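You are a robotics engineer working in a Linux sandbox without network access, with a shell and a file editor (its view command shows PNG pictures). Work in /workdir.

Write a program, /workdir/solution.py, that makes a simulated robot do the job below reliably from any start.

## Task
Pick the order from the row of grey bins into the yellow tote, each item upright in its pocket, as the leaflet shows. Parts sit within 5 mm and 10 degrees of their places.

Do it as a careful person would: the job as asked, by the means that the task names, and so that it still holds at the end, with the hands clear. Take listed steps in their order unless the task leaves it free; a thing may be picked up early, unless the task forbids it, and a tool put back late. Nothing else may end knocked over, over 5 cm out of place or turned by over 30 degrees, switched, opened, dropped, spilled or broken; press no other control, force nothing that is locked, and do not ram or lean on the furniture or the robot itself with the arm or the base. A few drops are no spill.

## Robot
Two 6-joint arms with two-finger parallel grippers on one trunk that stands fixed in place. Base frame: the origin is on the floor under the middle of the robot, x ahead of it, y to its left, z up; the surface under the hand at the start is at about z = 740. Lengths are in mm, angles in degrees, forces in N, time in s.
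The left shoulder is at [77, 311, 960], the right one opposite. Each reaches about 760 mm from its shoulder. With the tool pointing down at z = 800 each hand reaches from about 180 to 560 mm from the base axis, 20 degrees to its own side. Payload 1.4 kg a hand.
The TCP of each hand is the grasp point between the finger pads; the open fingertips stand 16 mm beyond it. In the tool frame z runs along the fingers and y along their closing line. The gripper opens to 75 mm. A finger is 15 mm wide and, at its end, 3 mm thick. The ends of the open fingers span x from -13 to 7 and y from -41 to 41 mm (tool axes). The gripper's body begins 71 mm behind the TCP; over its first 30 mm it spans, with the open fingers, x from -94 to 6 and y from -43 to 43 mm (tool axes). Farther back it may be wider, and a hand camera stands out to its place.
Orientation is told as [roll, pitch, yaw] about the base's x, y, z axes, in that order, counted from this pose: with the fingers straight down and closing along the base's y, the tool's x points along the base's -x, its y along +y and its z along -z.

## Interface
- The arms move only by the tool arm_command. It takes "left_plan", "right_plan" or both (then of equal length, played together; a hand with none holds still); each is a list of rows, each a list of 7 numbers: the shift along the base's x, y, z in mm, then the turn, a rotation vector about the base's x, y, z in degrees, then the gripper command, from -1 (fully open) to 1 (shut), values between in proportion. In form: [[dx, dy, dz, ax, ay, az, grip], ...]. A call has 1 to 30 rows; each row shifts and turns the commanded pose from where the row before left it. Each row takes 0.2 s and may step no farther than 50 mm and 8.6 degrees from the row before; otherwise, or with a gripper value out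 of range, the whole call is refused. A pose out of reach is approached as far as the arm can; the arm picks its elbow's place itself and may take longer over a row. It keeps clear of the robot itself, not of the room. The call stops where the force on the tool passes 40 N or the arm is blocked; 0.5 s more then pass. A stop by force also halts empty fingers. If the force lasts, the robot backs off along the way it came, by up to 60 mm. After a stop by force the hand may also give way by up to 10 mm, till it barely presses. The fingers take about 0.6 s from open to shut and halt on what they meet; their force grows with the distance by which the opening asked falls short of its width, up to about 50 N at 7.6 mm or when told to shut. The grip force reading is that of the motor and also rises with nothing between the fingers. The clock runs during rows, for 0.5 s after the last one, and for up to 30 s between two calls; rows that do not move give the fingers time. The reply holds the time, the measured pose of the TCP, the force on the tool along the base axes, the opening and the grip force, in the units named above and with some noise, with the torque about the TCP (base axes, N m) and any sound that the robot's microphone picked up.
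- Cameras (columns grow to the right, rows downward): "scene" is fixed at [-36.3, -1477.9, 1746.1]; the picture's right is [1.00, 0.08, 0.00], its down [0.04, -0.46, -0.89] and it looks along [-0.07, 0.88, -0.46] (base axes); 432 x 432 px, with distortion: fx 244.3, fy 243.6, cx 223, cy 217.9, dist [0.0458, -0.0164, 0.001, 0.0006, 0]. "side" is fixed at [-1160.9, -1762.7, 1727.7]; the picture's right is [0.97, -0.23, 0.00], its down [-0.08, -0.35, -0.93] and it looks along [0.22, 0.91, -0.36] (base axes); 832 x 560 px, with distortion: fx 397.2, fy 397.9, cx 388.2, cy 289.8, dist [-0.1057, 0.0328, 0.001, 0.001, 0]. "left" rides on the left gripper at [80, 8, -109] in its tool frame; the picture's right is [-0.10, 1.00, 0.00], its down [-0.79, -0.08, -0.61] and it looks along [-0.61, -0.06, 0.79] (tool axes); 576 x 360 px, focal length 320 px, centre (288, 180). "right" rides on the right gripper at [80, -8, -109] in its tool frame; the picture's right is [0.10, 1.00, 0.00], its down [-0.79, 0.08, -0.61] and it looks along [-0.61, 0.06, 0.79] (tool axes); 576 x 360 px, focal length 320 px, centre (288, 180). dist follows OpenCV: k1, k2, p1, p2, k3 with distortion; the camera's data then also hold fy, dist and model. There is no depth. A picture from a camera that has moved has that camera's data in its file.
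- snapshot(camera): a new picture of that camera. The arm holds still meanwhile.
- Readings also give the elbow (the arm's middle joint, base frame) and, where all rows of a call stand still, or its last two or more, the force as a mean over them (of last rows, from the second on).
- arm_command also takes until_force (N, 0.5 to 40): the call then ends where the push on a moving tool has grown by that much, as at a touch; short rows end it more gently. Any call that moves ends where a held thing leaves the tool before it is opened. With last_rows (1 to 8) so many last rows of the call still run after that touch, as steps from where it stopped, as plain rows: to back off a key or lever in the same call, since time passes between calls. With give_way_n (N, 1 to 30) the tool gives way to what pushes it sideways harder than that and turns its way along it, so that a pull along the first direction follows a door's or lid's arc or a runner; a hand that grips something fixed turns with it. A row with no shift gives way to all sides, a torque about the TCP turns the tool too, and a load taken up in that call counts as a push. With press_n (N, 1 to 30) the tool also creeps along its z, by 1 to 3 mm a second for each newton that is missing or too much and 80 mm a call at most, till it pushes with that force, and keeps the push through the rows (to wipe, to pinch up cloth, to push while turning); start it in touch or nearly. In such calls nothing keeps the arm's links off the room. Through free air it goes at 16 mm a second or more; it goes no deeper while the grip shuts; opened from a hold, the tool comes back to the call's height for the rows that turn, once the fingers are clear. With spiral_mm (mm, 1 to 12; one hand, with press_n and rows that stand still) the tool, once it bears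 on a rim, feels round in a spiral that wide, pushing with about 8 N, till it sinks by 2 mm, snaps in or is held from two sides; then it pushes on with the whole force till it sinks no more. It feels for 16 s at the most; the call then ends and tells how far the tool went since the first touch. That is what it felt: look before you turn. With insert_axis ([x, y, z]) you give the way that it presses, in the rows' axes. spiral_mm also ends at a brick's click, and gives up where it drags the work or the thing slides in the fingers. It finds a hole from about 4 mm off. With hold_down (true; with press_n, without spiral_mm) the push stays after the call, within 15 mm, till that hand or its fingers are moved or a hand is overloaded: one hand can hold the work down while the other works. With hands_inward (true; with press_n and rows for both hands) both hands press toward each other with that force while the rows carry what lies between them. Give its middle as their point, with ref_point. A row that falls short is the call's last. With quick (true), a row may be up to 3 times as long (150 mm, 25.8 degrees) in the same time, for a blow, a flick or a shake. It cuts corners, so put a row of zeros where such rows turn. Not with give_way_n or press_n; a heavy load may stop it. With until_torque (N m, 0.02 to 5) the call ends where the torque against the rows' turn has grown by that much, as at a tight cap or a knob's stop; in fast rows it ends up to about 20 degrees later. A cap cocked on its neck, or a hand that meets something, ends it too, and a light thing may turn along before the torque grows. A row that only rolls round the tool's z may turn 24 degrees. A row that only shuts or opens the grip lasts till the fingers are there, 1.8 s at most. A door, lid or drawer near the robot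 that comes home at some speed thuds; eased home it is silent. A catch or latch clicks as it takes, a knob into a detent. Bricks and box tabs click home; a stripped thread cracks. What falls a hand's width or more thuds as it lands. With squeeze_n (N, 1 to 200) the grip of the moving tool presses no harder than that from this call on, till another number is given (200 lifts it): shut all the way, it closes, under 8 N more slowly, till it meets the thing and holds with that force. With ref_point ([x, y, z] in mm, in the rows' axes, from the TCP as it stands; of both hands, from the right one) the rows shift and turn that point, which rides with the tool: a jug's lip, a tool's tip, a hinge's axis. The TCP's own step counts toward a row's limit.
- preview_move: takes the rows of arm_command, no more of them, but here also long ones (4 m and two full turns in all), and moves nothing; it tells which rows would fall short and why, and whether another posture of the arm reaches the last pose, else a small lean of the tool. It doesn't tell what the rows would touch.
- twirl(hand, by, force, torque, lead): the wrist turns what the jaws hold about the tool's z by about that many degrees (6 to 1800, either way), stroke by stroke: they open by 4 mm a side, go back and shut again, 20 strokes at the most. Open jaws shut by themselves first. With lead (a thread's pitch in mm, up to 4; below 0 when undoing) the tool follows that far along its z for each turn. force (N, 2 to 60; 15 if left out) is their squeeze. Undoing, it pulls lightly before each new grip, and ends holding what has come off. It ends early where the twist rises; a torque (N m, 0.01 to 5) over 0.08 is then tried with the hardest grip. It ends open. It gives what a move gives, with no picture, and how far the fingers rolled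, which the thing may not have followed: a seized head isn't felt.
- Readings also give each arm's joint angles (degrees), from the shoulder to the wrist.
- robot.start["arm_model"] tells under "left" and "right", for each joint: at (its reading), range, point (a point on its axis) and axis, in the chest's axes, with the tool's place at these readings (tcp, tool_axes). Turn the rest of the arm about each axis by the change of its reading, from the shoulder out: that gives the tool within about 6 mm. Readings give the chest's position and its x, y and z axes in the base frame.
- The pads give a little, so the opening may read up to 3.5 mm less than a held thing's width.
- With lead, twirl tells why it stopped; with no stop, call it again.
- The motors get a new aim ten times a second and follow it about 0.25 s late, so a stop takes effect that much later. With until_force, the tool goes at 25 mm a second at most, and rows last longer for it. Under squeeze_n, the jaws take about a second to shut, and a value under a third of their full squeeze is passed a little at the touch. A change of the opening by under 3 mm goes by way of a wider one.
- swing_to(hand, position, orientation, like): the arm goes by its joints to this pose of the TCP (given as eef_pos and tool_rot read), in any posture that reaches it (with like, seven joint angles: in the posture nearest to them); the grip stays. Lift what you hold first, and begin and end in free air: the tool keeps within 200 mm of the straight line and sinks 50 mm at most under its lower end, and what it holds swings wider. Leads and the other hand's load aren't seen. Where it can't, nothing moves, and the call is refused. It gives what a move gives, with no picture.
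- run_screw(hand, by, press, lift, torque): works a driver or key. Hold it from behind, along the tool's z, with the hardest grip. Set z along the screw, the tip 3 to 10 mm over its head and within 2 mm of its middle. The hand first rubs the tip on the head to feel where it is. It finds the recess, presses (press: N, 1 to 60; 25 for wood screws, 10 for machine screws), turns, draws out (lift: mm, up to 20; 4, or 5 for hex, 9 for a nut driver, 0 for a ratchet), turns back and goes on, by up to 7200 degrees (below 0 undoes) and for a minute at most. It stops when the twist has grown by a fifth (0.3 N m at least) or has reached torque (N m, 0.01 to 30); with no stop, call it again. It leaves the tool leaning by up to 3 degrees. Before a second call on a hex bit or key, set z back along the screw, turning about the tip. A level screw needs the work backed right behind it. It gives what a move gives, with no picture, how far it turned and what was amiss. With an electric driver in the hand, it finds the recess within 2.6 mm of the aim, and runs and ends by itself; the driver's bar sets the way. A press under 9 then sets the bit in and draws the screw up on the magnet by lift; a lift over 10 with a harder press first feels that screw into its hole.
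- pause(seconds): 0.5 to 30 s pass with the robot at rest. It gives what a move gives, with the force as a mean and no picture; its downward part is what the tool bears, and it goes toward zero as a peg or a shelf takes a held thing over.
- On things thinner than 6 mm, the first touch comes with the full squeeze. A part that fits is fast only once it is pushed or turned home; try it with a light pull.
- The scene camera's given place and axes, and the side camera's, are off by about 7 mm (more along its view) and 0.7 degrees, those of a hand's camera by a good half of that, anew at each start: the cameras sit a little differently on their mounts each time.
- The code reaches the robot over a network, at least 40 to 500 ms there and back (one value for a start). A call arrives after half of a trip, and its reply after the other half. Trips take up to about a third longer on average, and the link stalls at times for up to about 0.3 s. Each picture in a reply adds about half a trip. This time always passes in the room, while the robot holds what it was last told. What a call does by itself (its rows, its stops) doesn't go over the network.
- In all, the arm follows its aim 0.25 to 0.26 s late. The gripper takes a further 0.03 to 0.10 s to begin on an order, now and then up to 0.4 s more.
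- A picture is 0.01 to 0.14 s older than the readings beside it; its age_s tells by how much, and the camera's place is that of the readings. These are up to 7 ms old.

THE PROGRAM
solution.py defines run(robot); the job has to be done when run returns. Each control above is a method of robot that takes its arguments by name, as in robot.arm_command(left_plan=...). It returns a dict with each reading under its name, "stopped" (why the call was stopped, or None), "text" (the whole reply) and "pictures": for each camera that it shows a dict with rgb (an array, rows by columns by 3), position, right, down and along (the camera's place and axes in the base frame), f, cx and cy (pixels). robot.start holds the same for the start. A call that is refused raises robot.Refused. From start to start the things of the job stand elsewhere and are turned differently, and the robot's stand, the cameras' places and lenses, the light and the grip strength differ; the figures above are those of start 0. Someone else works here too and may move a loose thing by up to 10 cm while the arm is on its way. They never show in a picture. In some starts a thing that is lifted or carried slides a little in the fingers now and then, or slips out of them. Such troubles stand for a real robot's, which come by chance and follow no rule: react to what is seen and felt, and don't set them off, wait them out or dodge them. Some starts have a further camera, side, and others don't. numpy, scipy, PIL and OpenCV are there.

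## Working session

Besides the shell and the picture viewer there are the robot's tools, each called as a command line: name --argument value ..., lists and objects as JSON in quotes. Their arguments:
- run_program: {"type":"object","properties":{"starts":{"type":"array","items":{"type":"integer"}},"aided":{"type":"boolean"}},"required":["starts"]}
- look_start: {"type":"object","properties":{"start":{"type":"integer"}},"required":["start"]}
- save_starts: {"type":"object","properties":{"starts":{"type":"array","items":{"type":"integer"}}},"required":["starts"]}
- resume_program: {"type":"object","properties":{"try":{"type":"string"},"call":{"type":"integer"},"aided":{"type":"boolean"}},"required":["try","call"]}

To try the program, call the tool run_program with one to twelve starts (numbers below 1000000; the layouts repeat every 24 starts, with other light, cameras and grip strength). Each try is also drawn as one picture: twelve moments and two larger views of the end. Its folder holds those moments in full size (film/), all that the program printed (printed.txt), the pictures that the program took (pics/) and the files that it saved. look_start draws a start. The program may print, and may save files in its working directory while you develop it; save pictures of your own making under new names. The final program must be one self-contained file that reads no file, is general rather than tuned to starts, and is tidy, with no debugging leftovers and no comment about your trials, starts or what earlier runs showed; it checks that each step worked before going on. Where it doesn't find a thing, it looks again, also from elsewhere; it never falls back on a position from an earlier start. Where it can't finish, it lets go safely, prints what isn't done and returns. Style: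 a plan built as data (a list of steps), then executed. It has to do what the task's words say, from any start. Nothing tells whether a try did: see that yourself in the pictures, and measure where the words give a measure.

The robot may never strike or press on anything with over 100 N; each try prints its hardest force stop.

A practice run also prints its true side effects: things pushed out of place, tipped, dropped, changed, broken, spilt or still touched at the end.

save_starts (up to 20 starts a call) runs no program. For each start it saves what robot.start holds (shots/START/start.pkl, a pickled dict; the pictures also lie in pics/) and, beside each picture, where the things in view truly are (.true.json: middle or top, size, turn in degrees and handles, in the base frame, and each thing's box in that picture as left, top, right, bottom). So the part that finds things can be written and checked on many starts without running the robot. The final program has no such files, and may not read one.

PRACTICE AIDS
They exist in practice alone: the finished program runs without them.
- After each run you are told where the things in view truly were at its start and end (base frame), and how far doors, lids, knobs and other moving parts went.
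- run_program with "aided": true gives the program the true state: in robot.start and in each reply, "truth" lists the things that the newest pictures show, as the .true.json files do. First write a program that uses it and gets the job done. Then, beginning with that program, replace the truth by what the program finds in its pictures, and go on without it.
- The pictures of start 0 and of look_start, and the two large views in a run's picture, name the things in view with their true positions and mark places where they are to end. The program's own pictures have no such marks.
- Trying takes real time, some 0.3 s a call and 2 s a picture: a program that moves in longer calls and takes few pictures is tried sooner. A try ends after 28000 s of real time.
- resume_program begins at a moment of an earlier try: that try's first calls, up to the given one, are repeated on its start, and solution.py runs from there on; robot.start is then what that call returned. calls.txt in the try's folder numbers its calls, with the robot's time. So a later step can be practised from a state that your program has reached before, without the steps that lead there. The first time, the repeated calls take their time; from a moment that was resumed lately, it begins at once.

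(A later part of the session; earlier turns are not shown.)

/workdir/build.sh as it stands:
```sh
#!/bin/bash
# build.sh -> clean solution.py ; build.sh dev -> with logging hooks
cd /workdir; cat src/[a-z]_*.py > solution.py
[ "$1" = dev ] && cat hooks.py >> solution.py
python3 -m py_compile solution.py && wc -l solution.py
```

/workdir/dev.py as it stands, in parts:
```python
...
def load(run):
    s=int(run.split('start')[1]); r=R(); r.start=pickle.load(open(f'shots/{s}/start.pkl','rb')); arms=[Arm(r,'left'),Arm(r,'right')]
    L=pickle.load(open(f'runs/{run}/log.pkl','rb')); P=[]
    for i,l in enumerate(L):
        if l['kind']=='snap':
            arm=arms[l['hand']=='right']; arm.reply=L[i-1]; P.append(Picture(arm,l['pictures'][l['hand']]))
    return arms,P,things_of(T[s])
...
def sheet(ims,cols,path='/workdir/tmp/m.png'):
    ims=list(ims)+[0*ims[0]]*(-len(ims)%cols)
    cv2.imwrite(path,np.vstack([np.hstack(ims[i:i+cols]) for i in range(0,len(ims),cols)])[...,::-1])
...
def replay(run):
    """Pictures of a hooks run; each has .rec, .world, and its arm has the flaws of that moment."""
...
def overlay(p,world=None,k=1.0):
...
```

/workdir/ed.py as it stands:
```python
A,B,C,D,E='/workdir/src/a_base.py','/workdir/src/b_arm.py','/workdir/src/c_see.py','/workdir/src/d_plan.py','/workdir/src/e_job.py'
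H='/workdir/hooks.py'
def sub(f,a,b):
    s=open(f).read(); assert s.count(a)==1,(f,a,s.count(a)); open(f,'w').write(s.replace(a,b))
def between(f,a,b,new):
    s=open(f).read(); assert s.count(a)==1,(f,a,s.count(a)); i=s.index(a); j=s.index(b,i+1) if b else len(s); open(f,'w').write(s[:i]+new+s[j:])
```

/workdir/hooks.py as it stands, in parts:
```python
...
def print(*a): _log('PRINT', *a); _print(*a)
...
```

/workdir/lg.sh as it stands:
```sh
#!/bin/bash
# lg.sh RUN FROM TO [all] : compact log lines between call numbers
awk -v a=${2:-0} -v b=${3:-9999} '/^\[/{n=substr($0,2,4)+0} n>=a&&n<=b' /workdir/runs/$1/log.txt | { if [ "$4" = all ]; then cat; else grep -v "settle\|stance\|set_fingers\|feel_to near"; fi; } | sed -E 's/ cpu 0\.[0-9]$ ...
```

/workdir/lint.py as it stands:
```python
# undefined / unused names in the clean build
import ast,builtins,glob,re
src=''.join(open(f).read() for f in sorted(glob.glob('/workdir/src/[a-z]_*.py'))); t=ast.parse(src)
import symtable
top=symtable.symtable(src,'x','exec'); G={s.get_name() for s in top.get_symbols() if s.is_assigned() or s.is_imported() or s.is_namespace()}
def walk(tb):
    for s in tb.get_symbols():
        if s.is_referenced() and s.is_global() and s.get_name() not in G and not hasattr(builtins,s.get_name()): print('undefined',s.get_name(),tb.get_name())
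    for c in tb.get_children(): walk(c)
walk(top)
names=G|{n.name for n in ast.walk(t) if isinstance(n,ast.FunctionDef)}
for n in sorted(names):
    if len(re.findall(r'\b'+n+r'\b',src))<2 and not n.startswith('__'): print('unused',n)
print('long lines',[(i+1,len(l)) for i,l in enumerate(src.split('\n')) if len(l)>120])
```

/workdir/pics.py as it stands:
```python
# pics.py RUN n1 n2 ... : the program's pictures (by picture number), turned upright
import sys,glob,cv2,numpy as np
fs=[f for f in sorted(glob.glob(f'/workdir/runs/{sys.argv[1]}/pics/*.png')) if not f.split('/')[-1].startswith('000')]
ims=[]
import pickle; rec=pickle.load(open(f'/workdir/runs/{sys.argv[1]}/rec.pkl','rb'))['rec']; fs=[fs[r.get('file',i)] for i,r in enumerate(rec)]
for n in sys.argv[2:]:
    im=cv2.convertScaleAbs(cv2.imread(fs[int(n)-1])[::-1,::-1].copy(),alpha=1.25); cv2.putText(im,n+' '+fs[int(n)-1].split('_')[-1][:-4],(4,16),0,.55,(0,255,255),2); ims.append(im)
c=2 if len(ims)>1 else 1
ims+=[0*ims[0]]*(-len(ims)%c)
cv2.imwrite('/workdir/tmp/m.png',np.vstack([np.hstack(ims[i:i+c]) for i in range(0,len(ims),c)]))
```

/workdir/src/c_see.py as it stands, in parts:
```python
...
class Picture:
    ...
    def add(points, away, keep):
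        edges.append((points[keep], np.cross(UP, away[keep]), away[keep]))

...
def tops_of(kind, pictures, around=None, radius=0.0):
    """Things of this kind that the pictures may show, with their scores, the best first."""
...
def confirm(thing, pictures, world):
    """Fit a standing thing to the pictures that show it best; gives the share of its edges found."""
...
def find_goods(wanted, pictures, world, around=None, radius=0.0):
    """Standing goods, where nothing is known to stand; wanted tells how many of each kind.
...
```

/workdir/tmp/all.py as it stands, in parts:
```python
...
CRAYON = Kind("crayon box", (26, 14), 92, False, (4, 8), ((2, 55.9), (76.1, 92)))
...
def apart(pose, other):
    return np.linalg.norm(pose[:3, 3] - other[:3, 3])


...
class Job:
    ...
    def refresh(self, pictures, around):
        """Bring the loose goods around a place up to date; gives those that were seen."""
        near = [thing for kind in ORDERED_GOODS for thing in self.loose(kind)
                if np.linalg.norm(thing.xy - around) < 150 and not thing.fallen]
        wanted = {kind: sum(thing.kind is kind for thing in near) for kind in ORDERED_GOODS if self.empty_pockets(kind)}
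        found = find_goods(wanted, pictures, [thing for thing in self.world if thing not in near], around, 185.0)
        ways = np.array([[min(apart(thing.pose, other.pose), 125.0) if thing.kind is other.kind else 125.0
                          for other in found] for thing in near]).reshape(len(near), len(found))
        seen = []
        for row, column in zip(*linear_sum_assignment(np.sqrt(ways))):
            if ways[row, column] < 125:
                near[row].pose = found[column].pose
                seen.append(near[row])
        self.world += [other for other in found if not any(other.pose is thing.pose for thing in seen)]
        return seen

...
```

```bash
cd /workdir; python3 judge.py 030 | cut -c1-150; grep SLID runs/030_*/log.txt | cut -c10-; python3 - <<'EOF'
import pickle
r=pickle.load(open('runs/030_start73/rec.pkl','rb'))['rec'][-1]
print([(t['name'],t['centre'],t['yaw'],t['tilt']) for t in r['truth'] if 'cray' in t['name'] or 'tote' in t['name']])
EOF
python3 pics.py 030_start73 $(python3 -c "
import pickle;print(len(pickle.load(open('runs/030_start73/rec.pkl','rb'))['rec']))")
```

```text
== 030_start72 [427   764] end cpu 66.7929726 in 10 asides 1 shots 0 short 8 stops 2
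   moved: pic 45 call 230  fairy light box [491.0, -319.0, 785.0] -90.0 tilt 0
== 030_start73 [542   954] end cpu 82.7646862 in 10 asides 1 shots 2 short 6 stops 7
   moved: pic 21 call 102  order tote [650.0, 145.0, 762.0] -89.0 tilt 0
   moved: pic 22 call 118  mint tin [465.0, 52.0, 787.0] -46.0 tilt 0
   moved: pic 24 call 124  mint tin [396.0, 56.0, 787.0] -101.0 tilt 0
   moved: pic 25 call 127  third pick bin [428.0, 13.0, 772.0] -93.0 tilt 0
   moved: pic 25 call 127  liquorice tin [390.0, -30.0, 787.0] -140.0 tilt 0
   moved: pic 35 call 181  order tote [628.0, 146.0, 762.0] -87.0 tilt 0
   moved: pic 75 call 444  mint tin [424.0, 54.0, 787.0] 2.0 tilt 0
== 030_start74 [410   642] end cpu 59.2688218 in 10 asides 0 shots 3 short 5 stops 3
== 030_start75 [412   608] end cpu 58.4033362 in 10 asides 0 shots 5 short 7 stops 0
== 030_start76 [471   901] end cpu 83.6608040 in 10 asides 0 shots 1 short 4 stops 3
   [126   228] PRINT put vitamin jar 2 into its pocket: the vitamin jar slipped out of the fingers
   moved: pic 28 call 129  vitamin jar [533.0, 188.0, 783.0] 52.0 tilt 0
   moved: pic 28 call 129  vitamin jar [575.0, 203.0, 783.0] 119.0 tilt 0
== 030_start77 [516   770] end cpu 76.6080002 in 10 asides 1 shots 5 short 6 stops 4
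   [148   225] PRINT put vitamin jar 3 into its pocket: the vitamin jar is not where it was seen
   moved: pic 32 call 145  vitamin jar [314.0, 292.0, 787.0] -93.0 tilt 0
   moved: pic 69 call 314  fairy light box [494.0, 201.0, 785.0] -151.0 tilt 0
== 030_start78 [555  1047] end cpu 93.9555700 in 10 asides 1 shots 4 short 8 stops 3
   [439   850] PRINT put crayon box 1 into its pocket: the crayon box is no longer where it was
   moved: pic 21 call 103  order tote [625.0, -34.0, 762.0] -91.0 tilt 0
   moved: pic 22 call 116  fairy light box [387.0, 111.0, 789.0] -178.0 tilt 0
   moved: pic 24 call 122  second pick bin [397.0, 51.0, 772.0] -97.0 tilt 0
   moved: pic 25 call 125  bulb box [425.0, 5.0, 783.0] -95.0 tilt 0
   moved: pic 60 call 306  fairy light box [399.0, 77.0, 789.0] 165.0 tilt 0
== 030_start80 [524   891] end cpu 70.9930055 in 10 asides 2 shots 3 short 12 stops 11
   moved: pic 21 call 103  order tote [694.0, 25.0, 762.0] -84.0 tilt 0
   moved: pic 22 call 123  order tote [680.0, 24.0, 762.0] -83.0 tilt 0
   moved: pic 47 call 277  fairy light box [469.0, 180.0, 789.0] 121.0 tilt 0
   moved: pic 77 call 464  crayon box [445.0, -45.0, 790.0] -45.0 tilt 0
== 030_start81 [562  1057] end cpu 114.442206 in 10 asides 2 shots 2 short 6 stops 5
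   [152   269] PRINT put vitamin jar 3 into its pocket: the vitamin jar slipped out of the fingers
   [419   794] PRINT put mint tin 3 into its pocket: the mint tin is not where it was seen
   moved: pic 33 call 155  vitamin jar [451.0, 444.0, 766.0] 107.0 tilt 90
   moved: pic 50 call 220 hold first pick bin [428.0, 485.0, 772.0] -78.0 tilt 0
   moved: pic 50 call 220 hold zinc jar [385.0, 519.0, 787.0] -57.0 tilt 0
   moved: pic 53 call 233  vitamin jar [621.0, 457.0, 762.0] -150.0 tilt 90
   moved: pic 69 call 318  fairy light box [543.0, 478.0, 785.0] 15.0 tilt 0
   moved: pic 86 call 416  mint tin [456.0, -6.0, 787.0] -29.0 tilt 0
== 030_start84 [596  1161] end cpu 88.0081802 in 10 asides 0 shots 2 short 9 stops 5
   [297   602] PRINT put mint tin 1 into its pocket: the mint tin slipped out of the fingers
   [516  1016] PRINT put crayon box 2 into its pocket: the crayon box slipped out of the fingers
   moved: pic 21 call 104  order tote [625.0, 0.0, 762.0] -86.0 tilt 0
   moved: pic 53 call 301  mint tin [473.0, -169.0, 787.0] -137.0 tilt 0
   moved: pic 95 call 522  crayon box [652.0, -316.0, 786.0] -66.0 tilt 0
== 030_start87 [407   676] end cpu 58.2782238 in 10 asides 0 shots 1 short 5 stops 7
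== 030_start89 [520   911] end cpu 66.1621852 in 10 asides 0 shots 4 short 12 stops 9
   moved: pic 21 call 106  order tote [700.0, -27.0, 762.0] -90.0 tilt 0
   moved: pic 22 call 129  order tote [686.0, -28.0, 762.0] -91.0 tilt 0
   moved: pic 23 call 151  order tote [677.0, -27.0, 762.0] -91.0 tilt 0
   moved: pic 24 call 179  order tote [674.0, -28.0, 762.0] -91.0 tilt 0
start72/log.txt:[274   489]   SLID pic 53 match 0.79 tilt 0 [  7.7   0.3 -10.3   0.1  -0.5  -0.2]
start76/log.txt:[354   668]   SLID pic 70 match 0.83 tilt 5 [ 1.8  0.1 -7.8 -0.1  0.4 -0.6]
start77/log.txt:[233   349]   SLID pic 53 match 0.80 tilt 4 [-17.1   1.1   2.1   0.6  12.8  -0.7]
start80/log.txt:[330   579]   SLID pic 55 match 0.84 tilt 2 [10.3  1.3 -1.6  0.9  0.3 -0.1]
start81/log.txt:[220   395]   SLID pic 50 match 0.90 tilt 95 [7.8 0.7 1.5 1.2 0.4 0.1]
start81/log.txt:[544  1027]   SLID pic 114 match 0.94 tilt 0 [-0.2  2.3 -7.7  2.4  0.2 -0.7]
start89/log.txt:[289   529]   SLID pic 42 match 0.91 tilt 1 [ 9.1 -0.2 -0.8 -0.2 -2.8  0.6]
[('order tote', [628.0, 146.0, 762.0], -87.0, 0), ('crayon box', [587.0, 76.0, 792.0], 94.0, 0), ('crayon box', [590.0, 5.0, 792.0], 93.0, 0)]
```

View /workdir/tmp/m.png

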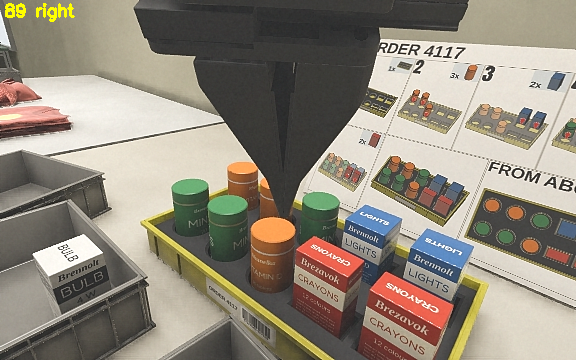

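```bash
cd /workdir && W=200 ./lg.sh 030_start78 420 505 | cut -c1-200; python3 - <<'EOF'
import pickle
for run,name in(('030_start81','first pick bin'),('030_start78','second pick bin'),('030_start73','third pick bin'),('030_start78','crayon box')):
    last=set()
    for r in pickle.load(open(f'runs/{run}/rec.pkl','rb'))['rec']:
        for t in r['truth']:
            if t['name']==name and (k:=(tuple(t['centre']),t['yaw'])) not in last and (t['centre'][2]<800): last.add(k); print(run,r['n'],r['call'],name,k)
EOF
W=170 ./lg.sh 030_start81 150 262 | cut -c1-170
```

```text
[425 831] lower_into True
[426 833] insert True cpu 1.8
[430 839] trace find_tote pic 79 tote match 0.88 n 126 change [-1.4 2.8 0.5 0.1 -0.2 0.3] at [627. -34. 740.5]
[430 839] trace sits_right pic 79 mint ti match 0.73 n 64 change [-1.3 -0.4 -2.1 -0. 0.9 -0.2] at [583.7 35.2 744.6]
[430 839] fill ========= crayon box 1
[430 839] choose_thing cra(730,-283,88|0.00) (1, -1)
[433 843] refresh loose 3
[436 846] refresh loose 3
[439 850] refresh loose 3
[439 850] PRINT put crayon box 1 into its pocket: the crayon box is no longer where it was
[446 859] shots 5
[468 884] shots 5
[486 907] trace find_tote pic 95 tote match 0.89 n 125 change [1. -2.6 -0.3 0. -0. -0.2] at [628. -36.6 739.7]
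[486 907] take_stock tot(628,-37,-91|0.00) vit(674,101,-91|0.00) vit(672,32,-91|0.00) vit(585,-36,-91|0.00) fai(670,-106,-91|0.00) fai(668,-175,-91|0.00) min(671,-37,-91|0.00) min(588,102,-91|0.00) mi
[486 907] fill ========= crayon box 1
[486 907] choose_thing cra(408,-576,162|0.00) (1, -1)
[489 921] refresh cra(409,-577,162|0.00) loose 2
[489 921] find_again cra(409,-577,162|0.00) [409. -577.1 786.] [0. 0. 10.]
[489 921] choose_grip (1, -1) right Grip(lean=30, depth=18, quarter=90, short=0.0) True
[493 927] trace fit_near pic 97 crayon match 0.90 n 88 change [-0.6 -0.8 -1.1 -0.2 -0.1 -0.7] at [408.4 -577.9 738.9]
[504 948] held pic 98 match 0.94 tilt 1 [-0.8 -0. -0.4 -0. 0.6 -0.3]
[505 951] reply stopped in row 4 (right hand): the force on the tool changed by as much as was asked; the commanded pose now lies on the row's line, as far along as t
030_start81 1 4 first pick bin ((422.0, 488.0, 772.0), -78.0)
030_start81 50 220 first pick bin ((428.0, 485.0, 772.0), -78.0)
030_start78 4 13 second pick bin ((437.0, 53.0, 772.0), -94.0)
030_start78 24 122 second pick bin ((397.0, 51.0, 772.0), -97.0)
030_start73 4 13 third pick bin ((464.0, 16.0, 772.0), -92.0)
030_start73 25 127 third pick bin ((428.0, 13.0, 772.0), -93.0)
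030_start73 75 444 third pick bin ((428.0, 14.0, 772.0), -93.0)
030_start78 1 4 crayon box ((407.0, -576.0, 786.0), -18.0)
030_start78 1 4 crayon box ((449.0, -370.0, 790.0), -70.0)
030_start78 100 520 crayon box ((581.0, -103.0, 792.0), 89.0)
030_start78 105 554 crayon box ((579.0, -172.0, 792.0), -91.0)
[152 269] reply stopped in row 4 (left hand): the held thing left the tool; the commanded pose is now the measured one
[152 269] PRINT put vitamin jar 3 into its pocket: the vitamin jar slipped out of the fingers
[171 289] shots 3
[194 322] trace find_tote pic 45 tote match 0.98 n 325 change [-0.5 -0.8 -0.6 0.1 0.1 -0.1] at [630.3 109.8 739.4]
[194 322] fit_fallen 0.74 [450.2 444.8 768.6] [9.5 3. -0.1]
[194 322] fit_fallen 0.44 [488.1 456.7 761.7] [-9.6 -2.9 -0.3]
[194 322] fit_fallen 0.29 [455.5 439.6 788.2] [-4.2 -3.8 8.2]
[194 322] fit_fallen 0.22 [463.8 442.6 789.3] [-1. 2.1 -9.7]
[194 322] fit_fallen 0.23 [450.1 435. 774.7] [3.5 8.5 -3.9]
[194 322] take_stock tot(630,110,-88|0.00) vit(671,180,-88|0.00) vit(669,249,-88|0.00) bin(422,490,102|0.00) bin(408,238,93|0.00) bin(438,-20,90|0.00) bin(415,-268,81|0.0
[194 322] fill ========= vitamin jar 3
[194 322] choose_thing vit/FALLEN91(409,432,-163|0.00) (0, -1)
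[197 351] refresh fai(577,367,45|0.00) loose 8
[200 354] refresh fai(578,368,45|0.00) loose 8
[203 359] refresh fai(578,368,45|0.00) loose 8
[203 359] fit_fallen 0.77 [451. 444.9 768.5] [9.6 3. -0.1]
[203 359] find_again vit/FALLEN90(410,432,-163|0.00) [451. 444.9 768.5] [9.6 3. -0.1] cpu 3.2
[203 359] choose_grip (0, -1) left Grip(lean=80, depth=58, quarter=0, short=np.float64(10.832885283134289)) False cpu 2.5
[207 368] trace fit_near pic 49 vitamin match 0.85 n 88 change [0. -1. -2.5 -0.1 0.2 -0.3] at [409.9 431.3 766.3]
[209 375] reply stopped in row 3 (left hand): the force on the tool changed by as much as was asked; the commanded pose now lies on the row's line, as far along as th
[210 376] feel_to SHORT 9 l miss [-1.8 -0.3 8.9] [-0.1 0.4 -0.2] F [-1.7, -0.6, 13.6] q [25. 59. 65. 67. -12. 15.]
[217 389] bring_over 1 84 0 None
[217 389] bring_over 1 84 0 None
[220 395] SLID pic 50 match 0.90 tilt 95 [7.8 0.7 1.5 1.2 0.4 0.1]
[223 398] held pic 51 match 0.90 tilt 91 [-0.5 0. -0.3 -0. 0.3 0.2]
[226 405] held pic 52 match 0.86 tilt 90 [-1.4 0. -0.8 -0. 0.9 0.2]
[226 405] bring_over 1 120 90 cost 1.5 open 53.0 rise 0.0 [624. 437.9 781.2] hd 119 lean 18 clear [8.7] room 21.1
[230 416] stand_aside vit/FALLEN90(643,418,29|0.00) cpu 2.1
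[230 416] choose_thing vit/FALLEN90(643,418,29|0.00) (0, -1)
[233 420] refresh fai(578,367,44|0.00) loose 8
[236 424] refresh fai(577,368,44|0.00) loose 8
[239 428] refresh fai(577,368,44|0.00) loose 8
[239 428] fit_fallen 0.89 [621.7 457.2 765.1] [-5. 8.7 0.]
[239 428] find_again vit/FALLEN90(643,420,120|0.00) [621.7 457.2 765.1] [-5. 8.7 0.] cpu 2.5
[239 428] choose_grip (0, -1) left Grip(lean=60, depth=28, quarter=0, short=np.float64(9.526279441628825)) True
[243 438] trace fit_near pic 56 vitamin match 0.88 n 114 change [2.4 1.3 -2. -0.1 -0. 0.1] at [645.4 421.2 763.1]
[252 459] held pic 57 match 0.62 tilt 2 [-0. 0.2 0.4 0.4 0.8 -0.7]
[253 467] feel_to SHORT 5 l miss [-0.3 0.5 4.5] [0.2 -0.5 0.1] F [0.1, -0.4, 1.5] q [-28. 36. 107. -22. 26. -12.]
[255 467] held pic 58 match 0.63 tilt 0 [-0.4 -0.1 0.3 -0.1 0.7 -0.5]
[255 467] bring_over 3 1 0 cost 0.5 open 53.0 rise 0.0 [577. 108.1 803.4] hd 2 lean 60 clear [13.6] room 57.8 cpu 3.5
[255 467] trace lower_into pic 58 tote match 1.00 n 94 change [-1.4 -0.2 -0.4 0.1 0.1 0.] at [629. 109.6 739.]
[260 478] lower_into True
[261 479] insert True cpu 3.6
```

```bash
cd /workdir && python3 - <<'EOF'
import dev
from dev import *
g=replay('030_start78')
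for r in g.d['rec']:
    c=[p[:2,3].round() for k,p,pk in r['world'] if k=='crayon box']
    if len(c)>2: print(r['n'],r['call'],c); break
n=r['n']-1; p=g(n); print(n,p.rec['call'])
ph=[t for t in g(r['n']).world if t.kind is CRAYON][-1]
print(tops_of(CRAYON,[p],ph.xy,60)[:2], confirm(ph,[p],p.world))
sheet([overlay(p,p.world+[ph]),overlay(g(80),g(80).world)],2)
print([(t['name'],t['centre'],t['size'],t['yaw']) for t in p.rec['truth'] if 'leaf' in t['name']])
EOF
grep -n "refresh\|take_stock" runs/030_start78/log.txt | cut -c1-150
```

```text
71 375 [array([ 408., -576.]), array([ 449., -371.]), array([ 730., -283.])]
70 371
[(np.float32(0.42936575), Thing(kind=Kind(name='crayon box', half=(26, 14), height=92, round=False, hue=(4, 8), bands=((2, 55.9), (76.1, 92))), pose=array([[   0. ,   -1. ,    0. ,  732.3],
       [   1. ,    0. ,    0. , -286.6],
       [   0. ,    0. ,    1. ,  740. ],
       [   0. ,    0. ,    0. ,    1. ]]), pocket=None, fallen=False))] 0.26811594202898553
[]
4:[ 77   130] take_stock tot(663,-35,-91|0.00) bin(428,290,90|0.00) bin(420,-392,87|0.00) bin(428,-170,84|0.00) bin(438,52,87|0.00) cha(453,-439,91|0.
30:[153   282] take_stock tot(627,-35,-91|0.00) bin(428,290,90|0.00) bin(398,50,84|0.00) bin(420,-392,87|0.00) bin(425,-172,84|0.00) cha(453,-441,91|0
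34:[157   307] refresh vit(460,283,-5|0.00) loose 10 cpu 0.4
59:[186   361] refresh vit(565,364,-7|0.00) loose 9 cpu 0.5
84:[215   413] refresh vit(332,229,-4|0.00) loose 8 cpu 0.4
110:[246   466] refresh fai(387,112,2|0.00) loose 7 cpu 0.3
138:[283   540] refresh fai(662,209,40|0.00) loose 6 cpu 0.3
156:[306   584] refresh fai(400,77,75|0.00) loose 6 cpu 0.2
181:[339   656] refresh min(678,-345,-9|0.00) loose 5 cpu 0.4
206:[371   720] refresh min(464,-232,-0|0.00) min(555,-287,15|0.00) loose 5 cpu 0.3
233:[403   788] refresh min(464,-232,7|0.00) cra(451,-370,109|0.00) loose 4 cpu 0.3
258:[433   843] refresh  loose 3 cpu 0.2
259:[436   846] refresh  loose 3 cpu 0.4
260:[439   850] refresh  loose 3 cpu 0.4
265:[486   907] take_stock tot(628,-37,-91|0.00) vit(674,101,-91|0.00) vit(672,32,-91|0.00) vit(585,-36,-91|0.00) fai(670,-106,-91|0.00) fai(668,-175,
268:[489   921] refresh cra(409,-577,162|0.00) loose 2 cpu 0.2
294:[523   982] refresh cra(450,-370,110|0.00) loose 1 cpu 0.2
```

View /workdir/tmp/m.png

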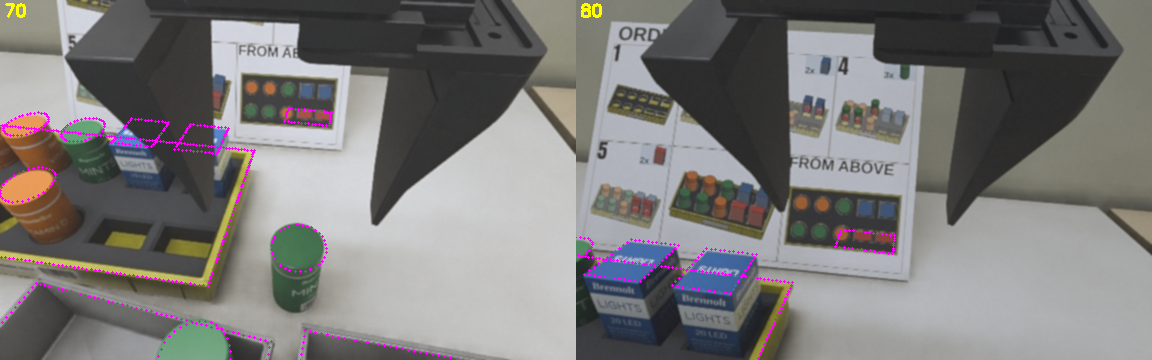

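```bash
cd /workdir && python3 - <<'EOF'
from ed import *
sub(E,'''        found = find_goods(wanted, pictures, [thing for thing in self.world if thing not in near], around, 185.0)
''','''        known = [thing for thing in self.world if thing not in near]
        found = find_goods(wanted, pictures, known, around, 185.0)
        found = [other for other in found if any(apart(thing.pose, other.pose) < 15 for thing in near)
                 or confirm(other, pictures, known + found) > 0.45]     # the leaflet has the goods' colours too
''')
EOF
./build.sh && python3 lint.py && cp -r src old/src_031 && ./build.sh dev
```

```text
1914 solution.py
unused run
long lines []
2007 solution.py
```

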